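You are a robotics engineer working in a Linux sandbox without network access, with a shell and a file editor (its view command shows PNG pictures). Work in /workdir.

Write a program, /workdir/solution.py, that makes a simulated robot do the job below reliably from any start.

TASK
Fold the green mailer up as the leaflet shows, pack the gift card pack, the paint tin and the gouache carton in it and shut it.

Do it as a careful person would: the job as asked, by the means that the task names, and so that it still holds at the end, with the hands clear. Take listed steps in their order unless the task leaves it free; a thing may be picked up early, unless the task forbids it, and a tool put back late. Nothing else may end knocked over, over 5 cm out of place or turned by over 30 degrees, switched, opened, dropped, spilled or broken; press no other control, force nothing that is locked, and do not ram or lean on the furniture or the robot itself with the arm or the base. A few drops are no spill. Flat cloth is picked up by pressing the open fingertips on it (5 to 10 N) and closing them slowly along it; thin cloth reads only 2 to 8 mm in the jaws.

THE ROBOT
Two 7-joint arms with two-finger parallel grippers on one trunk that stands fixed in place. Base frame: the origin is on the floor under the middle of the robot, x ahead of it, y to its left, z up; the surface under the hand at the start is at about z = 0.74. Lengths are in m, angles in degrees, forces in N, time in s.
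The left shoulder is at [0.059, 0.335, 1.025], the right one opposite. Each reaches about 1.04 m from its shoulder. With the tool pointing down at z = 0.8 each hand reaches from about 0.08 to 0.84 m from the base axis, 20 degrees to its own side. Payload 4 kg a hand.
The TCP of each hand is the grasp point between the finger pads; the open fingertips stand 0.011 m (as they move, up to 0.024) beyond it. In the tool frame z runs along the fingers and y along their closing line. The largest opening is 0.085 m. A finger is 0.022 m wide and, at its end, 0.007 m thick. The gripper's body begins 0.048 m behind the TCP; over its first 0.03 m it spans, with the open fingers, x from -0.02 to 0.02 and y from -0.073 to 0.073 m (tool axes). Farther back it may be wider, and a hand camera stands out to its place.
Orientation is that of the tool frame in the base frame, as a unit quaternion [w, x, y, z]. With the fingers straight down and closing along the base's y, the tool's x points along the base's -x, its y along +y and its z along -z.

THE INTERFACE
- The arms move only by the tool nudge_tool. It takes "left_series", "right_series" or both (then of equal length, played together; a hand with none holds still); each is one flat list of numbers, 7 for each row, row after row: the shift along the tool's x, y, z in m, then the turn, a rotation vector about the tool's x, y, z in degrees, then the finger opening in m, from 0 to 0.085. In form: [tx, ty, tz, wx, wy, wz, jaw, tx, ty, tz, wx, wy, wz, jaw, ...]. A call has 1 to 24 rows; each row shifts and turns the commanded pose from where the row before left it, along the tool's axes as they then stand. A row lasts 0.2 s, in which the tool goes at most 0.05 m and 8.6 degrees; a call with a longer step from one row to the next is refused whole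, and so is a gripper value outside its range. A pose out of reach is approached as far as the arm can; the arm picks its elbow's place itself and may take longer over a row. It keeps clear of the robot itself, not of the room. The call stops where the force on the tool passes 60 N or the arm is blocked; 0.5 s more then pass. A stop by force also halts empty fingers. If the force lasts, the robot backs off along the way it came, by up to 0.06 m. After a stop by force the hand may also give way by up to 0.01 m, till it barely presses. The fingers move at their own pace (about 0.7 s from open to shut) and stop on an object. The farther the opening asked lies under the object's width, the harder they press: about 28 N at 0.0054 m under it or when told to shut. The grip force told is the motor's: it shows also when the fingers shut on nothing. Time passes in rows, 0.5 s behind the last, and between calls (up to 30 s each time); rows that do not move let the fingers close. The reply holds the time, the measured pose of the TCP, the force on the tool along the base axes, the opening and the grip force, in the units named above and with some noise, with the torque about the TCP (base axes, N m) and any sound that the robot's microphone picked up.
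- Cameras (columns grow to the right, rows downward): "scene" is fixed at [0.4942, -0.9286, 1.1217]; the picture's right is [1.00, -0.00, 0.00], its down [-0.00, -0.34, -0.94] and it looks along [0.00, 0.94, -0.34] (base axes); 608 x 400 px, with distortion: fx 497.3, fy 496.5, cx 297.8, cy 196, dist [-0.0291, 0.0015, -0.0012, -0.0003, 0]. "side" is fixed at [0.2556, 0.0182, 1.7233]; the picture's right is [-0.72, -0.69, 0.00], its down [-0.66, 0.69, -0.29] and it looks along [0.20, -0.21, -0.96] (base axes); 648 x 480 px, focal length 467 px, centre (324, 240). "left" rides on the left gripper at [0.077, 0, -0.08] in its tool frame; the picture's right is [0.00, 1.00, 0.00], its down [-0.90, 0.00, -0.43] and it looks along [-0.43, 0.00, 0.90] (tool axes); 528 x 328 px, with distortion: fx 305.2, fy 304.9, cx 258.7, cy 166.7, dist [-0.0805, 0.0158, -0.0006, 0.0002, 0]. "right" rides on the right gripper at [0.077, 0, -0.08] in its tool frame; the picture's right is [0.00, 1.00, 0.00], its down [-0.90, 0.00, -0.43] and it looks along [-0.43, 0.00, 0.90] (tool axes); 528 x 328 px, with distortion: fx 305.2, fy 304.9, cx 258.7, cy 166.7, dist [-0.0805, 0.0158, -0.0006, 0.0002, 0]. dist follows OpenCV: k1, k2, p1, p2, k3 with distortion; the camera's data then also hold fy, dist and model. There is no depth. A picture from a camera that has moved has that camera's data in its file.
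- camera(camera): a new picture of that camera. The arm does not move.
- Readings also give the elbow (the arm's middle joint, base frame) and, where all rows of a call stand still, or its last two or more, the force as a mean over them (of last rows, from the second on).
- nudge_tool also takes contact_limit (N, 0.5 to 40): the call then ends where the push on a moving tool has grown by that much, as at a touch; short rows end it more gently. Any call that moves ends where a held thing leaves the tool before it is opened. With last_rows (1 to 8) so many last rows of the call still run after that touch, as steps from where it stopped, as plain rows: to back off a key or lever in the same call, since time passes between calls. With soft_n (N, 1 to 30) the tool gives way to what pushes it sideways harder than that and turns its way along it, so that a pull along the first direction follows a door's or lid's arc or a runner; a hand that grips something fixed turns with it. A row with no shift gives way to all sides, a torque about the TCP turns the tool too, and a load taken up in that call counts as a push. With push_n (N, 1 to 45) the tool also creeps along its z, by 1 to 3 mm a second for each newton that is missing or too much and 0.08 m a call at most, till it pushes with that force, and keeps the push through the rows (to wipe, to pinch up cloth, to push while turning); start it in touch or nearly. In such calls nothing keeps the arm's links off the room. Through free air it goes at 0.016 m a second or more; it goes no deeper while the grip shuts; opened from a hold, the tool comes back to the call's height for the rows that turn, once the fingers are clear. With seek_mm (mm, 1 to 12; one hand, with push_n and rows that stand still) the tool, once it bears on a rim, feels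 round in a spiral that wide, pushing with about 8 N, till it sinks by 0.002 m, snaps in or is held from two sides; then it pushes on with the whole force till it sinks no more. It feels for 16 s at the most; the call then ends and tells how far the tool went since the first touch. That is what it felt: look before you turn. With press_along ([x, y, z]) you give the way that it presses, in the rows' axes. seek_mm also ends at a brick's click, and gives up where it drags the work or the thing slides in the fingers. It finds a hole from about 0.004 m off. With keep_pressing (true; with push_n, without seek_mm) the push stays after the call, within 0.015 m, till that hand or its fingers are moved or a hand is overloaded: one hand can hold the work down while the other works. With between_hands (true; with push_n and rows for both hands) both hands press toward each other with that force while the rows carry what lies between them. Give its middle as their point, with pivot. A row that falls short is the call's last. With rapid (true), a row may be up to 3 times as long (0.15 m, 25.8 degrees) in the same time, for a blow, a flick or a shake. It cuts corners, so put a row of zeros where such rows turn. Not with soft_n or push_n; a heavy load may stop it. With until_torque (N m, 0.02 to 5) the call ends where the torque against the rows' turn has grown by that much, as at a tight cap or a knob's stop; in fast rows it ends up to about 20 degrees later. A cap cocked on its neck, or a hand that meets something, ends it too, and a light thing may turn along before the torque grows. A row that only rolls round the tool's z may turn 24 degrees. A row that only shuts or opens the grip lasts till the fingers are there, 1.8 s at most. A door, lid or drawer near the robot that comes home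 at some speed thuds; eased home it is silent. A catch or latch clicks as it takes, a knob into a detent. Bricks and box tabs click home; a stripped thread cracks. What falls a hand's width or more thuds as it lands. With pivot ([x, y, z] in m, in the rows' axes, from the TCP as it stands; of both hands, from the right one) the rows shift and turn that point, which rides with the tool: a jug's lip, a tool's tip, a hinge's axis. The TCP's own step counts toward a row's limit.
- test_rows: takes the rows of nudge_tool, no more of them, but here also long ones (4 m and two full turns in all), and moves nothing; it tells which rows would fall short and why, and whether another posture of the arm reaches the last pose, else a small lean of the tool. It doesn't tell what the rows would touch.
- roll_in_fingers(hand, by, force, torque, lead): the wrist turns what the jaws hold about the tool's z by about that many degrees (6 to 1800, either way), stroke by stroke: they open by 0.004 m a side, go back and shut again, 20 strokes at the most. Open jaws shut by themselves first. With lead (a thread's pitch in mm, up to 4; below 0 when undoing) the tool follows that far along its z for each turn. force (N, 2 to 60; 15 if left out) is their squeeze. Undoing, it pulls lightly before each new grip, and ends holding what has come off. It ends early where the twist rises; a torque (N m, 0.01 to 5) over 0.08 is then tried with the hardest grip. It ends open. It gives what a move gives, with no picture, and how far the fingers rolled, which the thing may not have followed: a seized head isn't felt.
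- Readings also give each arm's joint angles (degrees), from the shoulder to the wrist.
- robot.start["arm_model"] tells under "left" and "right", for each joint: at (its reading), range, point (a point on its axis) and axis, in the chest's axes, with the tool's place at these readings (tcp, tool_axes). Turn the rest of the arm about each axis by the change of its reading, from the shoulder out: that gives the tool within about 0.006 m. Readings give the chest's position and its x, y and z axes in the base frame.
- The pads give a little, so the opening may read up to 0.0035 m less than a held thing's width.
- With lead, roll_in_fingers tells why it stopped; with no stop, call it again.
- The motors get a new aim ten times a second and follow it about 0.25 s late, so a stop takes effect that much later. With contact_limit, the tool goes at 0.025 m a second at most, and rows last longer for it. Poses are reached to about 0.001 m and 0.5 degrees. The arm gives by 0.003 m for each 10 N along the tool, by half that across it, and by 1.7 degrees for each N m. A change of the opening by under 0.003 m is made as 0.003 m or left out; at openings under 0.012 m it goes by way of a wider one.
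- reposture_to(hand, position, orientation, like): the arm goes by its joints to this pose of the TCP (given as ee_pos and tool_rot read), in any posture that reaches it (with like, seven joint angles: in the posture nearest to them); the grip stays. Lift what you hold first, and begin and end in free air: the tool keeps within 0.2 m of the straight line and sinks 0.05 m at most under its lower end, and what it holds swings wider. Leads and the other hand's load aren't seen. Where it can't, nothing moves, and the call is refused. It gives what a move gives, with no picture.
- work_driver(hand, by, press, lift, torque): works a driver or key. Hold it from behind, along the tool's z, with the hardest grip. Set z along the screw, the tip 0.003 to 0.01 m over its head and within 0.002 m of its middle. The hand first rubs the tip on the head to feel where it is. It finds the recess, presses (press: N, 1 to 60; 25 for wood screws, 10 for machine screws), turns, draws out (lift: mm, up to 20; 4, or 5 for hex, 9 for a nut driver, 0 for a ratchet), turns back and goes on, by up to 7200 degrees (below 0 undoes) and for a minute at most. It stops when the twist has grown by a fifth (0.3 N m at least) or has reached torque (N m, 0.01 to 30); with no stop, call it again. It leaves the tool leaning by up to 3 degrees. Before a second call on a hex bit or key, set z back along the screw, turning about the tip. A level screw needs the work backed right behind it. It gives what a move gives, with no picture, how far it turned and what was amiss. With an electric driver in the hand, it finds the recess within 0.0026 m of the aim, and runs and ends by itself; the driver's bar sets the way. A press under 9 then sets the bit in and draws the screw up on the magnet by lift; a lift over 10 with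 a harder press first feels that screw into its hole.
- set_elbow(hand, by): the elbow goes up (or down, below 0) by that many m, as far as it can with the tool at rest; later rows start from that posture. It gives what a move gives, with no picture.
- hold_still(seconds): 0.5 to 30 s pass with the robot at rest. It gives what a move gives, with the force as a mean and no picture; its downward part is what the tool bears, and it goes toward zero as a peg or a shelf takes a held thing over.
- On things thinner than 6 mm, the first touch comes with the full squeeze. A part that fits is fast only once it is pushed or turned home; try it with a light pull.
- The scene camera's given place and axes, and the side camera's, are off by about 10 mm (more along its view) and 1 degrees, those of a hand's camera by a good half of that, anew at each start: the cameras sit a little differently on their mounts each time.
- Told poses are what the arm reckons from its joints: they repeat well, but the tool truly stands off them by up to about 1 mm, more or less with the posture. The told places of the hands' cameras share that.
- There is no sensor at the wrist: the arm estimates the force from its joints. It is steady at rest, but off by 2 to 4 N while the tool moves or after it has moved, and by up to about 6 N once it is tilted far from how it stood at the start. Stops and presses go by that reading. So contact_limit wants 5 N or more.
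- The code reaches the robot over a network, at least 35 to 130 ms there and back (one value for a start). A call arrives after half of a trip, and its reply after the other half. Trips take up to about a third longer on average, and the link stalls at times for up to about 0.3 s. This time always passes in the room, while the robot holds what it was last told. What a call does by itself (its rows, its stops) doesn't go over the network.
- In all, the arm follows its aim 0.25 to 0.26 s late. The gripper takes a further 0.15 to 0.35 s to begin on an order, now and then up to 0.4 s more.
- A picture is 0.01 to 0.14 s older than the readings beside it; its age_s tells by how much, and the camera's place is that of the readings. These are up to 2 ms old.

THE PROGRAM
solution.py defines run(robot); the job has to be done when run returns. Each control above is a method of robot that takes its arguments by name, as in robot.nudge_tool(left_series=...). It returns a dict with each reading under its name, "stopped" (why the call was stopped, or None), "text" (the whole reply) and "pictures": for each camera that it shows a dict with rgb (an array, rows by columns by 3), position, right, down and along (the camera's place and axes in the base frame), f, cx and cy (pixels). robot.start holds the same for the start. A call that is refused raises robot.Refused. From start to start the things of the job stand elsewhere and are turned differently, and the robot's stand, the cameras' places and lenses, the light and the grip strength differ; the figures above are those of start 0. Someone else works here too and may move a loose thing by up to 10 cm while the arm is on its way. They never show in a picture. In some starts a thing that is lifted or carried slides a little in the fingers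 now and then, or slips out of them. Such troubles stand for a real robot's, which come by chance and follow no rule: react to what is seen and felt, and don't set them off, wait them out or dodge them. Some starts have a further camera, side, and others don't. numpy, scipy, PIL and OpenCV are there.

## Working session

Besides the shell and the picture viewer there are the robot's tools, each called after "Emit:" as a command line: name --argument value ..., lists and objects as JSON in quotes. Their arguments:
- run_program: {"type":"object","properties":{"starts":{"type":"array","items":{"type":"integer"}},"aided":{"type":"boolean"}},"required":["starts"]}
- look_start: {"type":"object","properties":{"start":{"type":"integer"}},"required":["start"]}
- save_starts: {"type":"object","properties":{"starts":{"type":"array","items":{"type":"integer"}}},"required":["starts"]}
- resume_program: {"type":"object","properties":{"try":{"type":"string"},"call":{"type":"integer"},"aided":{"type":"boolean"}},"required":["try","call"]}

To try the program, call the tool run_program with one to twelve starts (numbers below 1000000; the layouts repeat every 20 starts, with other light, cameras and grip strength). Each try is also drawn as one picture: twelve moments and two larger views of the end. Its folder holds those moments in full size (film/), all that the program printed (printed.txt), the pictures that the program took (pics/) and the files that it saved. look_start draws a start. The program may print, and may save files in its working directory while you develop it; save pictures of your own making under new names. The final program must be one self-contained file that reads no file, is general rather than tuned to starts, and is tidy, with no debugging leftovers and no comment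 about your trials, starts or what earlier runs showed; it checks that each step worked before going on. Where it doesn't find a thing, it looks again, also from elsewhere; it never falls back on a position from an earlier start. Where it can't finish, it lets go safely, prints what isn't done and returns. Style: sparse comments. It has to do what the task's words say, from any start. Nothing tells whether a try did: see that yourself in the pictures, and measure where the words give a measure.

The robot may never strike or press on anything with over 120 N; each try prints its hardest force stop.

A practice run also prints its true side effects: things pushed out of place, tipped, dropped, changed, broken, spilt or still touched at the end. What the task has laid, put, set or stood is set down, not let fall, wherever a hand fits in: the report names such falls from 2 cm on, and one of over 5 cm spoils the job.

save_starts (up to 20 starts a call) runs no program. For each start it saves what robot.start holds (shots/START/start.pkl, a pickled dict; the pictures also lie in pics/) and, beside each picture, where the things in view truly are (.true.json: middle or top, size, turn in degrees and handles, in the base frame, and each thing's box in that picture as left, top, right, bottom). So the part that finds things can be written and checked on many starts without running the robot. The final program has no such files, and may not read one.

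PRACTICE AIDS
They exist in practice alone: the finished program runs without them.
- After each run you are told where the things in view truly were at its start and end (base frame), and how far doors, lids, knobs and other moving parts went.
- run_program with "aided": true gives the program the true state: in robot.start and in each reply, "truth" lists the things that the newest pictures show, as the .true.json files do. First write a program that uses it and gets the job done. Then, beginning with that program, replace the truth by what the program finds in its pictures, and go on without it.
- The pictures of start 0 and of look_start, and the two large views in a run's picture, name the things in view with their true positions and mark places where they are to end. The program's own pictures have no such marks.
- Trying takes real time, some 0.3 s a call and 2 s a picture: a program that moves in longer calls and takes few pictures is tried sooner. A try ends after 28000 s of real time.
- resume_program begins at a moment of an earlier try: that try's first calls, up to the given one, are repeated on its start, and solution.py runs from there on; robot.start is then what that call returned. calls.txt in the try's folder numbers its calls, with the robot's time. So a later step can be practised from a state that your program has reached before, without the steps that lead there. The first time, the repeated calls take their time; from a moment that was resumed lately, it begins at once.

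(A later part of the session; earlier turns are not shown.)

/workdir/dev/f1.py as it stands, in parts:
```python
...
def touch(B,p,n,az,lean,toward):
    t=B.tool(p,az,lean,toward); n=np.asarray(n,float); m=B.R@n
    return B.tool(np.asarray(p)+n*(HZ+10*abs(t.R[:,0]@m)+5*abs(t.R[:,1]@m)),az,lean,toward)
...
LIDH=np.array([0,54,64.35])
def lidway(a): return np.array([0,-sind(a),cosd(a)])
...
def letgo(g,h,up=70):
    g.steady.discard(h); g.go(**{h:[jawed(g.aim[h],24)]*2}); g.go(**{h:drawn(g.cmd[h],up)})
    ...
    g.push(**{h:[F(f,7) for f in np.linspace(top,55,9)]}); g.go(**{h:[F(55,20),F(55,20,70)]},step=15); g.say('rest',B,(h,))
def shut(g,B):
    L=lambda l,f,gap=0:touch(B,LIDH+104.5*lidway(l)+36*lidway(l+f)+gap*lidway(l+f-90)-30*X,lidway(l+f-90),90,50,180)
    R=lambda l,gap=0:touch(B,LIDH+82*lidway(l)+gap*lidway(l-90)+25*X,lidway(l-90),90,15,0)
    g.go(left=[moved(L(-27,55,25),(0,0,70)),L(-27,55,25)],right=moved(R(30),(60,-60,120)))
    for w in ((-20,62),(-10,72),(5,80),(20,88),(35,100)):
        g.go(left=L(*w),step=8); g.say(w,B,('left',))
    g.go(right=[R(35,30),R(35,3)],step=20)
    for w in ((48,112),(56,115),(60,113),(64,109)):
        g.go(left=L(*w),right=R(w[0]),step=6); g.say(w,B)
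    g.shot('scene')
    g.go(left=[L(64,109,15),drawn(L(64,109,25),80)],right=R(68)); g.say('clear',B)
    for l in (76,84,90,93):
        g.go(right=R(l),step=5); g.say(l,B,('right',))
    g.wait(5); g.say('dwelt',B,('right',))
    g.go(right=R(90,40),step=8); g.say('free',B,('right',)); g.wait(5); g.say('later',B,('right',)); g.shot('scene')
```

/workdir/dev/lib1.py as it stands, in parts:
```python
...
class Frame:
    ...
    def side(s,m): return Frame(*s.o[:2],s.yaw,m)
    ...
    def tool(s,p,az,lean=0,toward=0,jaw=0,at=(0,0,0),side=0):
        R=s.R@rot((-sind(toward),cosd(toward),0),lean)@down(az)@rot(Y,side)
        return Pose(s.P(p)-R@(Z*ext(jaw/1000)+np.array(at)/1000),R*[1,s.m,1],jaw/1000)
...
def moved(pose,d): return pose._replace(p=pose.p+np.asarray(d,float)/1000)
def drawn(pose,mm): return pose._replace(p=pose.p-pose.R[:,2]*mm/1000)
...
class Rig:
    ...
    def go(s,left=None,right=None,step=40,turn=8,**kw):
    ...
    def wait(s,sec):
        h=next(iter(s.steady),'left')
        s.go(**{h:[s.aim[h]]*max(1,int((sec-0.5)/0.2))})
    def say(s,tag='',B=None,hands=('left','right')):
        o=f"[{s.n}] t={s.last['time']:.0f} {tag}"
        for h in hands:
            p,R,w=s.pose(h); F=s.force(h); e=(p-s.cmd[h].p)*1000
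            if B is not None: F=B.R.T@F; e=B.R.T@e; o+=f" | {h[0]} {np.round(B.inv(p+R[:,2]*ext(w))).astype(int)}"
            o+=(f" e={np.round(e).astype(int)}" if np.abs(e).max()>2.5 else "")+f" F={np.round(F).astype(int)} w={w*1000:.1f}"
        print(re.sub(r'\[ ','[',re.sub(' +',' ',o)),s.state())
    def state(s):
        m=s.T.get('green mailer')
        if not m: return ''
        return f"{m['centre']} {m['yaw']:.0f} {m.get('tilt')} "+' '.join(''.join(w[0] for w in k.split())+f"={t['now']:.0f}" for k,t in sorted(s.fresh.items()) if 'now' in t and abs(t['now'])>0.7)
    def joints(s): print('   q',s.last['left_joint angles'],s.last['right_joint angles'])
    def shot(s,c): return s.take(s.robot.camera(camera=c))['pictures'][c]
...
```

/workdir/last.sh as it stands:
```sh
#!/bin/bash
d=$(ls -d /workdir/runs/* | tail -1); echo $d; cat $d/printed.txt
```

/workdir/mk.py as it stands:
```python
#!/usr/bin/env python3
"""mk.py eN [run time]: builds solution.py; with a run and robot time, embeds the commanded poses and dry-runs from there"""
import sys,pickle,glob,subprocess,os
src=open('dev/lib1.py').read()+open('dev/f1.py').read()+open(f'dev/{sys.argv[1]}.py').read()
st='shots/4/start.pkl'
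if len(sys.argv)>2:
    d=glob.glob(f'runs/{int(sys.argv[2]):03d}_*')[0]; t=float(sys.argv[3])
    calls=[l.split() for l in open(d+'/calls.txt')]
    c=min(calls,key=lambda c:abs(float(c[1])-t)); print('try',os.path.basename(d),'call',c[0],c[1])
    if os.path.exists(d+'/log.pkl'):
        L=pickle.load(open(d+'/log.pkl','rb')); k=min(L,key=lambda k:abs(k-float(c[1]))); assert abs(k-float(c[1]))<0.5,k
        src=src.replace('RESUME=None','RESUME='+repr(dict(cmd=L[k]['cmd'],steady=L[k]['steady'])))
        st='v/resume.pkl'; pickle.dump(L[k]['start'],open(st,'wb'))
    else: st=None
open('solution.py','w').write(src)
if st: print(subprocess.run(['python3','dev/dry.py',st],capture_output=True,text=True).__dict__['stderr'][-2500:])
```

```bash
cd /workdir && ./last.sh | sed -E 's/ (rbe|rfe|lbe|lfe|row|low|bw|fw)=(89|90)//g; s/ (riw|liw|rwt|lwt)=[89].//g' | cut -c1-200
```

```text
/workdir/runs/036_start4
[7] t=255 front | l [63 -54 37] F=[-2 0 0] w=2.8 | r [-84 2 104] F=[1 1 1] w=24.4 [0.42, -0.209, 0.742] -90 0
[10] t=262 forked | r [105 83 119] F=[0 -1 0] w=6.0 [0.42, -0.209, 0.742] -90 0 l=-27
[11] t=266 wing | r [59 65 130] F=[3 0 1] w=6.0 [0.42, -0.209, 0.742] -90 0 l=-30 rlw=124
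   q [55.1, 49.1, -4.1, 78.3, 4.1, 52.8, 29.7] [32.4, 37.7, 27.8, 88.9, -5.5, 69.9, -42.5]
[13] t=273 rest | r [100 72 199] F=[1 1 -1] w=20.0 [0.419, -0.209, 0.742] -90 0 l=-30 rlw=63
[20] t=285 front | l [-220 -20 129] F=[1 1 0] w=0.0 | r [62 -52 36] F=[-1 0 0] w=2.8 [0.423, -0.21, 0.742] -90 0 l=-30 rlw=63
[24] t=294 forked | l [106 83 119] F=[-2 1 -1] w=6.9 [0.412, -0.11, 0.742] -90 0 llw=-9 l=-23 rlw=63
[25] t=298 wing | l [60 63 129] F=[0 -1 0] w=6.9 [0.413, -0.11, 0.742] -91 0 llw=123 l=-29
   q [53.6, 58.3, 29.5, 46.1, -19.9, 96.8, -69.5] [25.0, 28.9, -3.6, 125.7, 4.1, 25.5, 57.9]
[27] t=304 rest | l [100 70 199] F=[-1 1 0] w=20.5 [0.413, -0.11, 0.742] -90 0 llw=62 l=-30 rlw=63
[31] t=314 forked | l [48 117 186] F=[-3 1 -2] w=8.0 [0.443, -0.22, 0.742] -90 0 llw=62 l=-28 rlw=63
[32] t=320 flap | l [50 68 162] e=[2 1 5] F=[-4 2 2] w=7.1 [0.442, -0.22, 0.742] -90 0 llw=46 l=-18 rlw=63 tf=108
   q [26.3, 70.5, -28.4, 122.5, 10.9, -96.3, -60.9] [3.1, 28.6, -6.3, 126.8, 7.0, 24.8, 75.0]
[34] t=325 rest | l [102 63 227] F=[-3 2 -2] w=20.5 [0.442, -0.221, 0.742] -90 0 bw=91 llw=48 l=-26 rlw=63 tf=54
[39] t=333 (-20, 62) | l [-32 73 195] F=[2 3 -1] w=0.0 [0.432, -0.221, 0.741] -89 0 bw=91 llw=48 l=-23 rlw=63 tf=59
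[40] t=334 (-10, 72) | l [-31 45 191] F=[2 3 0] w=0.0 [0.422, -0.222, 0.742] -87 0 bw=91 llw=48 l=-17 rlw=63 tf=70
[41] t=336 (5, 80) | l [-31 10 177] F=[3 2 2] w=0.0 [0.42, -0.22, 0.742] -87 0 bw=91 llw=48 l=-3 rlw=63 tf=87
[42] t=337 (20, 88) | l [-31 -19 158] F=[3 1 3] w=0.0 [0.433, -0.217, 0.741] -93 0 bw=91 llw=48 l=21 rlw=62 tf=91
[43] t=339 (35, 100) | l [-32 -39 132] F=[2 1 0] w=0.0 [0.433, -0.218, 0.741] -93 0 bw=91 llw=48 l=21 rlw=62 tf=112
[45] t=343 (48, 112) | l [-32 -47 103] F=[1 2 -1] w=0.0 | r [25 1 125] F=[0 1 1] w=0.0 [0.402, -0.206, 0.741] -125 0 bw=91 llw=48 l=10 rlw=60 tf=99
[46] t=344 (56, 115) | l [-32 -50 88] F=[2 1 0] w=0.0 | r [26 -7 115] F=[-2 1 1] w=0.0 [0.402, -0.207, 0.741] -126 0 bw=91 llw=48 l=16 rlw=60 tf=108
[47] t=345 (60, 113) | l [-32 -52 80] F=[1 1 1] w=0.0 | r [26 -11 111] F=[0 2 2] w=0.0 [0.401, -0.207, 0.741] -128 0 bw=91 llw=48 l=20 rlw=60 tf=112
[48] t=346 (64, 109) | l [-32 -55 74] F=[1 2 0] w=0.0 | r [26 -14 105] F=[1 2 4] w=0.0 [0.397, -0.206, 0.741] -130 0 bw=91 llw=48 l=21 rlw=60 tf=116
[50] t=347 clear | l [-94 -80 128] F=[3 2 -3] w=0.0 | r [26 -18 100] F=[0 1 1] w=0.0 [0.384, -0.197, 0.742] -133 0 bw=91 llw=48 l=8 rlw=60 tf=67
[51] t=349 76 | r [26 -22 87] F=[0 1 0] w=0.0 [0.377, -0.192, 0.742] -133 0 bw=91 llw=48 l=8 rlw=60 tf=67
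[52] t=350 84 | r [26 -25 75] F=[-1 1 2] w=0.0 [0.373, -0.188, 0.741] -133 0 bw=91 llw=48 l=7 rlw=60 tf=67
[53] t=351 90 | r [26 -26 66] F=[0 2 0] w=0.0 [0.37, -0.185, 0.741] -133 0 bw=91 llw=48 l=7 rlw=60 tf=67
[54] t=352 93 | r [25 -26 62] F=[0 2 2] w=0.0 [0.369, -0.184, 0.741] -133 0 bw=91 llw=48 l=6 rlw=60 tf=66
[55] t=356 dwelt | r [25 -26 62] F=[0 1 1] w=0.0 [0.368, -0.184, 0.742] -133 0 bw=91 llw=48 l=6 rlw=60 tf=66
[56] t=358 free | r [25 -26 105] F=[-2 2 1] w=0.0 [0.368, -0.183, 0.741] -133 0 bw=91 llw=48 l=4 rlw=60 tf=66
[57] t=363 later | r [25 -26 105] F=[-2 1 1] w=0.0 [0.368, -0.183, 0.741] -133 0 bw=91 llw=48 l=4 rlw=60 tf=66
```

View /workdir/runs/036_start4/film.png

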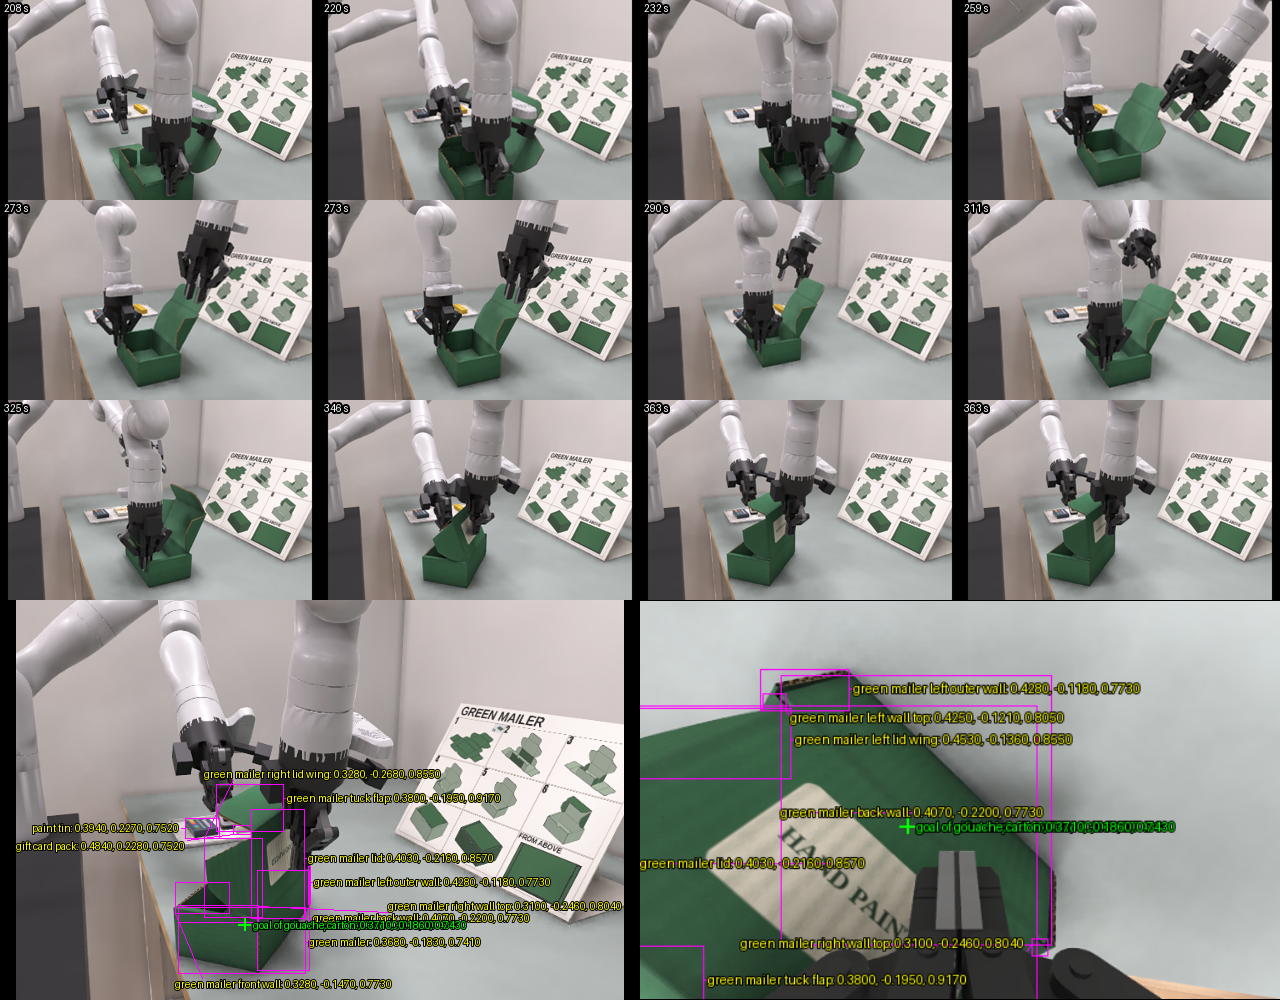

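```bash
cd /workdir && python3 - <<'E'
s=open('dev/f1.py').read()
a=s.index("def shut(")
s=s[:a]+'''def lower(g,B):
    def T(m,l,u,s=68,d=24):
        return B.side(m).tool(LIDH+s*lidway(l)+d*lidway(l+90)+u*X,90,62,-15,0,(10,-6,0))
    both=lambda *a:dict(left=T(-1,*a),right=T(1,*a))
    g.go(**{h:[moved(drawn(p,40),(0,0,60)),p] for h,p in both(-27,135).items()})
    for w in ((-27,100),(-27,85),(-25,76),(-15,75.5),(0,75.5),(15,75.5),(25,75.5),(35,75.5),(45,75.5),(55,76)):
        g.go(**both(*w),step=6); g.say(w,B)
    g.wait(3); g.say('dwelt',B)
    g.go(**both(55,84),step=3); g.say('eased',B)
    g.go(**{h:[drawn(p,40),moved(drawn(p,40),(0,0,80))] for h,p in both(55,90).items()}); g.say('off',B); g.shot('scene')
def shut(g,B):
    L=lambda l,f,gap=0:touch(B,LIDH+104.5*lidway(l)+36*lidway(l+f)+gap*lidway(l+f-90)-5*X,lidway(l+f-90),90,50,180)
    R=lambda l,gap=0:touch(B,LIDH+82*lidway(l)+gap*lidway(l-90)+5*X,lidway(l-90),90,20,0)
    g.go(right=[moved(R(15,15),(0,0,60)),R(15,15)],left=moved(L(48,55,30),(0,70,70)))
    g.go(right=[R(l) for l in (25,35,45,52)],step=8); g.say('lid',B); g.steady={'right'}
    g.go(left=L(52,55,25))
    for w in ((52,55),(52,75),(52,95),(52,112),(56,115),(60,113),(64,109)):
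        g.go(left=L(*w),right=R(w[0]),step=6); g.say(w,B)
    g.shot('scene')
    g.go(left=[L(64,109,15),drawn(L(64,109,25),80)],right=R(68)); g.say('clear',B)
    for l in (76,84,90,93):
        g.go(right=R(l),step=5); g.say(l,B,('right',))
    g.wait(5); g.say('dwelt',B,('right',))
    g.go(right=R(90,40),step=8); g.say('free',B,('right',)); g.wait(5); g.say('later',B,('right',)); g.shot('scene')
'''
open('dev/f1.py','w').write(s)
s=open('dev/lib1.py').read()
s=s.replace("if 'now' in t and abs(t['now'])>0.7)","if 'now' in t and abs(t['now'])>0.7 and not (abs(t['now']-90)<6 and ('wall' in k or 'ear' in k)))")
open('dev/lib1.py','w').write(s)
E
cat > dev/e16.py <<'E'
def run(robot):
    g=Rig(robot); B=Frame(0.442,-0.221,-90)
    letgo(g,'right'); lower(g,B); shut(g,B)
E
./mk.py e16 36 325
```

```text
try 036_start4 call 176 324.7
```

Emit:
resume_program --try "036_start4" --call 176 --aided true

```text
start 4: the program ran to its end; ended at 381 s after 37 calls; force stops 0; side effects: none; picture: runs/037_start4/film.png
truly, at the start (base frame, m): green mailer middle [0.453, -0.18, 0.741], turned -98.0 degrees; gift card pack middle [0.484, 0.228, 0.752], turned -92.0 degrees; green mailer inside top [0.457, -0.181, 0.743], turned -98.0 degrees; paint tin middle [0.394, 0.227, 0.752], turned -87.0 degrees; gouache carton middle [0.567, 0.228, 0.753], turned -88.0 degrees; green mailer back wall middle [0.538, -0.192, 0.741], turned to -0.0 degrees (shut 90.0, open 0.0); green mailer left back ear middle [0.551, -0.084, 0.741], turned to 0.0 degrees (shut 90.0, open 0.0); goods tray middle [0.479, 0.228, 0.745], turned -90.0 degrees; green mailer left outer wall middle [0.469, -0.061, 0.741], turned to -0.0 degrees (shut 90.0, open 0.0);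 green mailer lid middle [0.621, -0.203, 0.741], turned to -0.0 degrees (shut 90.0, open 0.0); green mailer left lid wing middle [0.635, -0.104, 0.741], turned to 0.0 degrees (shut 90.0, open 0.0); green mailer left wall top middle [0.474, -0.027, 0.741], turned to 0.0 degrees (shut 90.0, open 0.0); green mailer right back ear middle [0.522, -0.299, 0.741], turned to 0.0 degrees (shut 90.0, open 0.0); green mailer front wall middle [0.369, -0.169, 0.741], turned to 0.0 degrees (shut 90.0, open 0.0); green mailer left inner wall middle [0.479, 0.007, 0.741], turned to 0.0 degrees (shut 90.0, open 0.0); green mailer left front ear middle [0.385, -0.061, 0.741], turned to -0.0 degrees (shut 90.0, open 0.0)
truly, at the end (base frame, m): green mailer middle [0.292, -0.118, 0.795], turned -126.0 degrees; gift card pack middle [0.484, 0.228, 0.752], turned -92.0 degrees; green mailer inside top [0.294, -0.119, 0.791], turned -126.0 degrees; paint tin middle [0.394, 0.227, 0.752], turned -87.0 degrees; gouache carton middle [0.567, 0.228, 0.753], turned -88.0 degrees; green mailer front wall middle [0.313, -0.133, 0.851], turned to 91.2 degrees (shut 90.0, open 0.0); green mailer left wall top middle [0.394, -0.087, 0.801], turned to 84.7 degrees (shut 90.0, open 0.0); green mailer left inner wall middle [0.367, -0.072, 0.798], turned to 94.6 degrees (shut 90.0, open 0.0); green mailer tuck flap middle [0.445, -0.23, 0.764], turned to 56.8 degrees (shut 90.0, open 0.0); green mailer left outer wall middle [0.37, -0.065, 0.798], turned to 89.6 degrees (shut 90.0, open 0.0); green mailer right lid wing middle [0.339, -0.261, 0.766], turned to 62.4 degrees (shut 90.0, open 0.0); green mailer right front ear middle [0.263, -0.202, 0.827], turned to 89.5 degrees (shut 90.0, open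 0.0); green mailer left back ear middle [0.369, -0.069, 0.769], turned to 89.5 degrees (shut 90.0, open 0.0); green mailer lid middle [0.389, -0.189, 0.745], turned to -11.0 degrees (shut 90.0, open 0.0); green mailer right wall top middle [0.292, -0.224, 0.801], turned to 91.1 degrees (shut 90.0, open 0.0); green mailer right inner wall middle [0.27, -0.202, 0.798], turned to 88.3 degrees (shut 90.0, open 0.0)
truly, parts that move: green mailer back wall turns from 90 (shut) to 0 (open) degrees: -0 at the start, -0 to 91.2 on the way, 91.2 at the end; green mailer left back ear turns from 90 (shut) to 0 (open) degrees: 0 at the start, 0 to 89.5 on the way, 89.5 at the end; green mailer left outer wall turns from 90 (shut) to 0 (open) degrees: -0 at the start, -0 to 89.6 on the way, 89.6 at the end; green mailer lid turns from 90 (shut) to 0 (open) degrees: -0 at the start, -32.7 to -0 on the way, -11 at the end; green mailer left lid wing turns from 90 (shut) to 0 (open) degrees: 0 at the start, -22.8 to 122.7 on the way, 62 at the end; green mailer left wall top turns from 90 (shut) to 0 (open) degrees: 0 at the start, 0 to 84.7 on the way, 84.7 at the end; green mailer right back ear turns from 90 (shut) to 0 (open) degrees: 0 at the start, 0 to 89.5 on the way, 89.5 at the end; green mailer front wall turns from 90 (shut) to 0 (open) degrees: 0 at the start, 0 to 91.2 on the way, 91.2 at the end

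[13] t=345 (55, 76) | l [-80 -25 74] e=[-2 -1 -3] F=[3 2 -1] w=0.0 | r [79 -23 75] F=[-2 0 0] w=0.0 [0.395, -0.22, 0.741] -90 0 llw=62 rlw=63
[14] t=348 dwelt | l [-80 -25 74] F=[3 2 -1] w=0.0 | r [79 -23 75] F=[-2 0 0] w=0.0 [0.395, -0.22, 0.741] -90 0 llw=62 rlw=63
[15] t=349 eased | l [-88 -25 74] F=[2 1 -3] w=0.0 | r [87 -23 76] F=[-3 3 0] w=0.0 [0.395, -0.22, 0.741] -90 0 llw=62 rlw=63
[16] t=351 off | l [-128 -34 173] F=[3 2 -3] w=0.0 | r [126 -32 174] F=[0 1 1] w=0.0 [0.395, -0.22, 0.741] -90 0 llw=62 rlw=63 tf=54
[19] t=355 lid | l [-76 -68 230] F=[2 2 -2] w=0.0 | r [6 -3 120] F=[0 1 0] w=0.0 [0.322, -0.167, 0.792] -126 71 llw=62 l=-30 rlw=62 tf=57
[21] t=358 (52, 55) | l [-7 -65 123] e=[-2 0 -3] F=[3 1 0] w=0.0 | r [6 -4 120] F=[-1 2 1] w=0.0 [0.322, -0.167, 0.792] -126 71 l=-30
[22] t=359 (52, 75) | l [-7 -63 115] F=[4 2 3] w=0.0 | r [6 -4 120] F=[-1 2 1] w=0.0 [0.323, -0.167, 0.792] -126 72 l=-30
[23] t=360 (52, 95) | l [-5 -54 110] e=[0 3 5] F=[6 5 11] w=0.0 | r [6 -4 120] F=[-1 2 0] w=0.0 [0.324, -0.163, 0.794] -126 80 l=-16
[24] t=361 (52, 112) | l [-7 -51 101] e=[-2 -1 4] F=[1 0 13] w=0.0 | r [6 -4 120] F=[-1 2 1] w=0.0 [0.319, -0.156, 0.796] -125 90 l=-2 tf=57
[25] t=362 (56, 115) | l [-7 -50 101] e=[-2 0 12] F=[0 0 25] w=0.0 | r [6 -8 116] F=[-1 0 -1] w=0.0 [0.32, -0.156, 0.796] -125 91 l=-1 tf=57
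[26] t=363 (60, 113) | l [-7 -51 101] e=[-2 2 19] F=[-4 1 35] w=0.0 | r [6 -11 110] F=[0 0 1] w=0.0 [0.319, -0.156, 0.796] -125 90 l=-2 tf=57
[27] t=364 (64, 109) | l [-7 -51 100] e=[-2 5 25] F=[-7 2 46] w=0.0 | r [6 -15 105] F=[-1 1 0] w=0.0 [0.319, -0.156, 0.795] -125 90 l=-2 tf=57
[29] t=365 clear | l [-69 -81 128] e=[-3 0 -2] F=[3 2 -2] w=0.0 | r [6 -18 100] F=[0 0 1] w=0.0 [0.292, -0.118, 0.795] -126 84 llw=62 l=-11 rlw=62 tf=57
[30] t=366 76 | r [6 -23 88] F=[0 0 0] w=0.0 [0.292, -0.118, 0.795] -126 84 llw=62 l=-11 rlw=62 tf=57
[31] t=368 84 | r [5 -26 75] F=[-1 1 1] w=0.0 [0.292, -0.118, 0.795] -126 84 llw=62 l=-11 rlw=62 tf=57
[32] t=369 90 | r [6 -27 66] F=[0 0 0] w=0.0 [0.292, -0.118, 0.795] -126 84 llw=62 l=-11 rlw=62 tf=57
[33] t=369 93 | r [6 -27 62] F=[0 0 1] w=0.0 [0.292, -0.118, 0.795] -126 84 llw=62 l=-11 rlw=62 tf=57
[34] t=374 dwelt | r [6 -27 63] F=[0 0 1] w=0.0 [0.292, -0.118, 0.795] -126 84 llw=62 l=-11 rlw=62 tf=57
[35] t=376 free | r [6 -26 106] F=[0 1 0] w=0.0 [0.292, -0.118, 0.795] -126 84 llw=62 l=-11 rlw=62 tf=57
[36] t=381 later | r [6 -26 106] F=[0 1 0] w=0.0 [0.292, -0.118, 0.795] -126 84 llw=62 l=-11 rlw=62 tf=57
```

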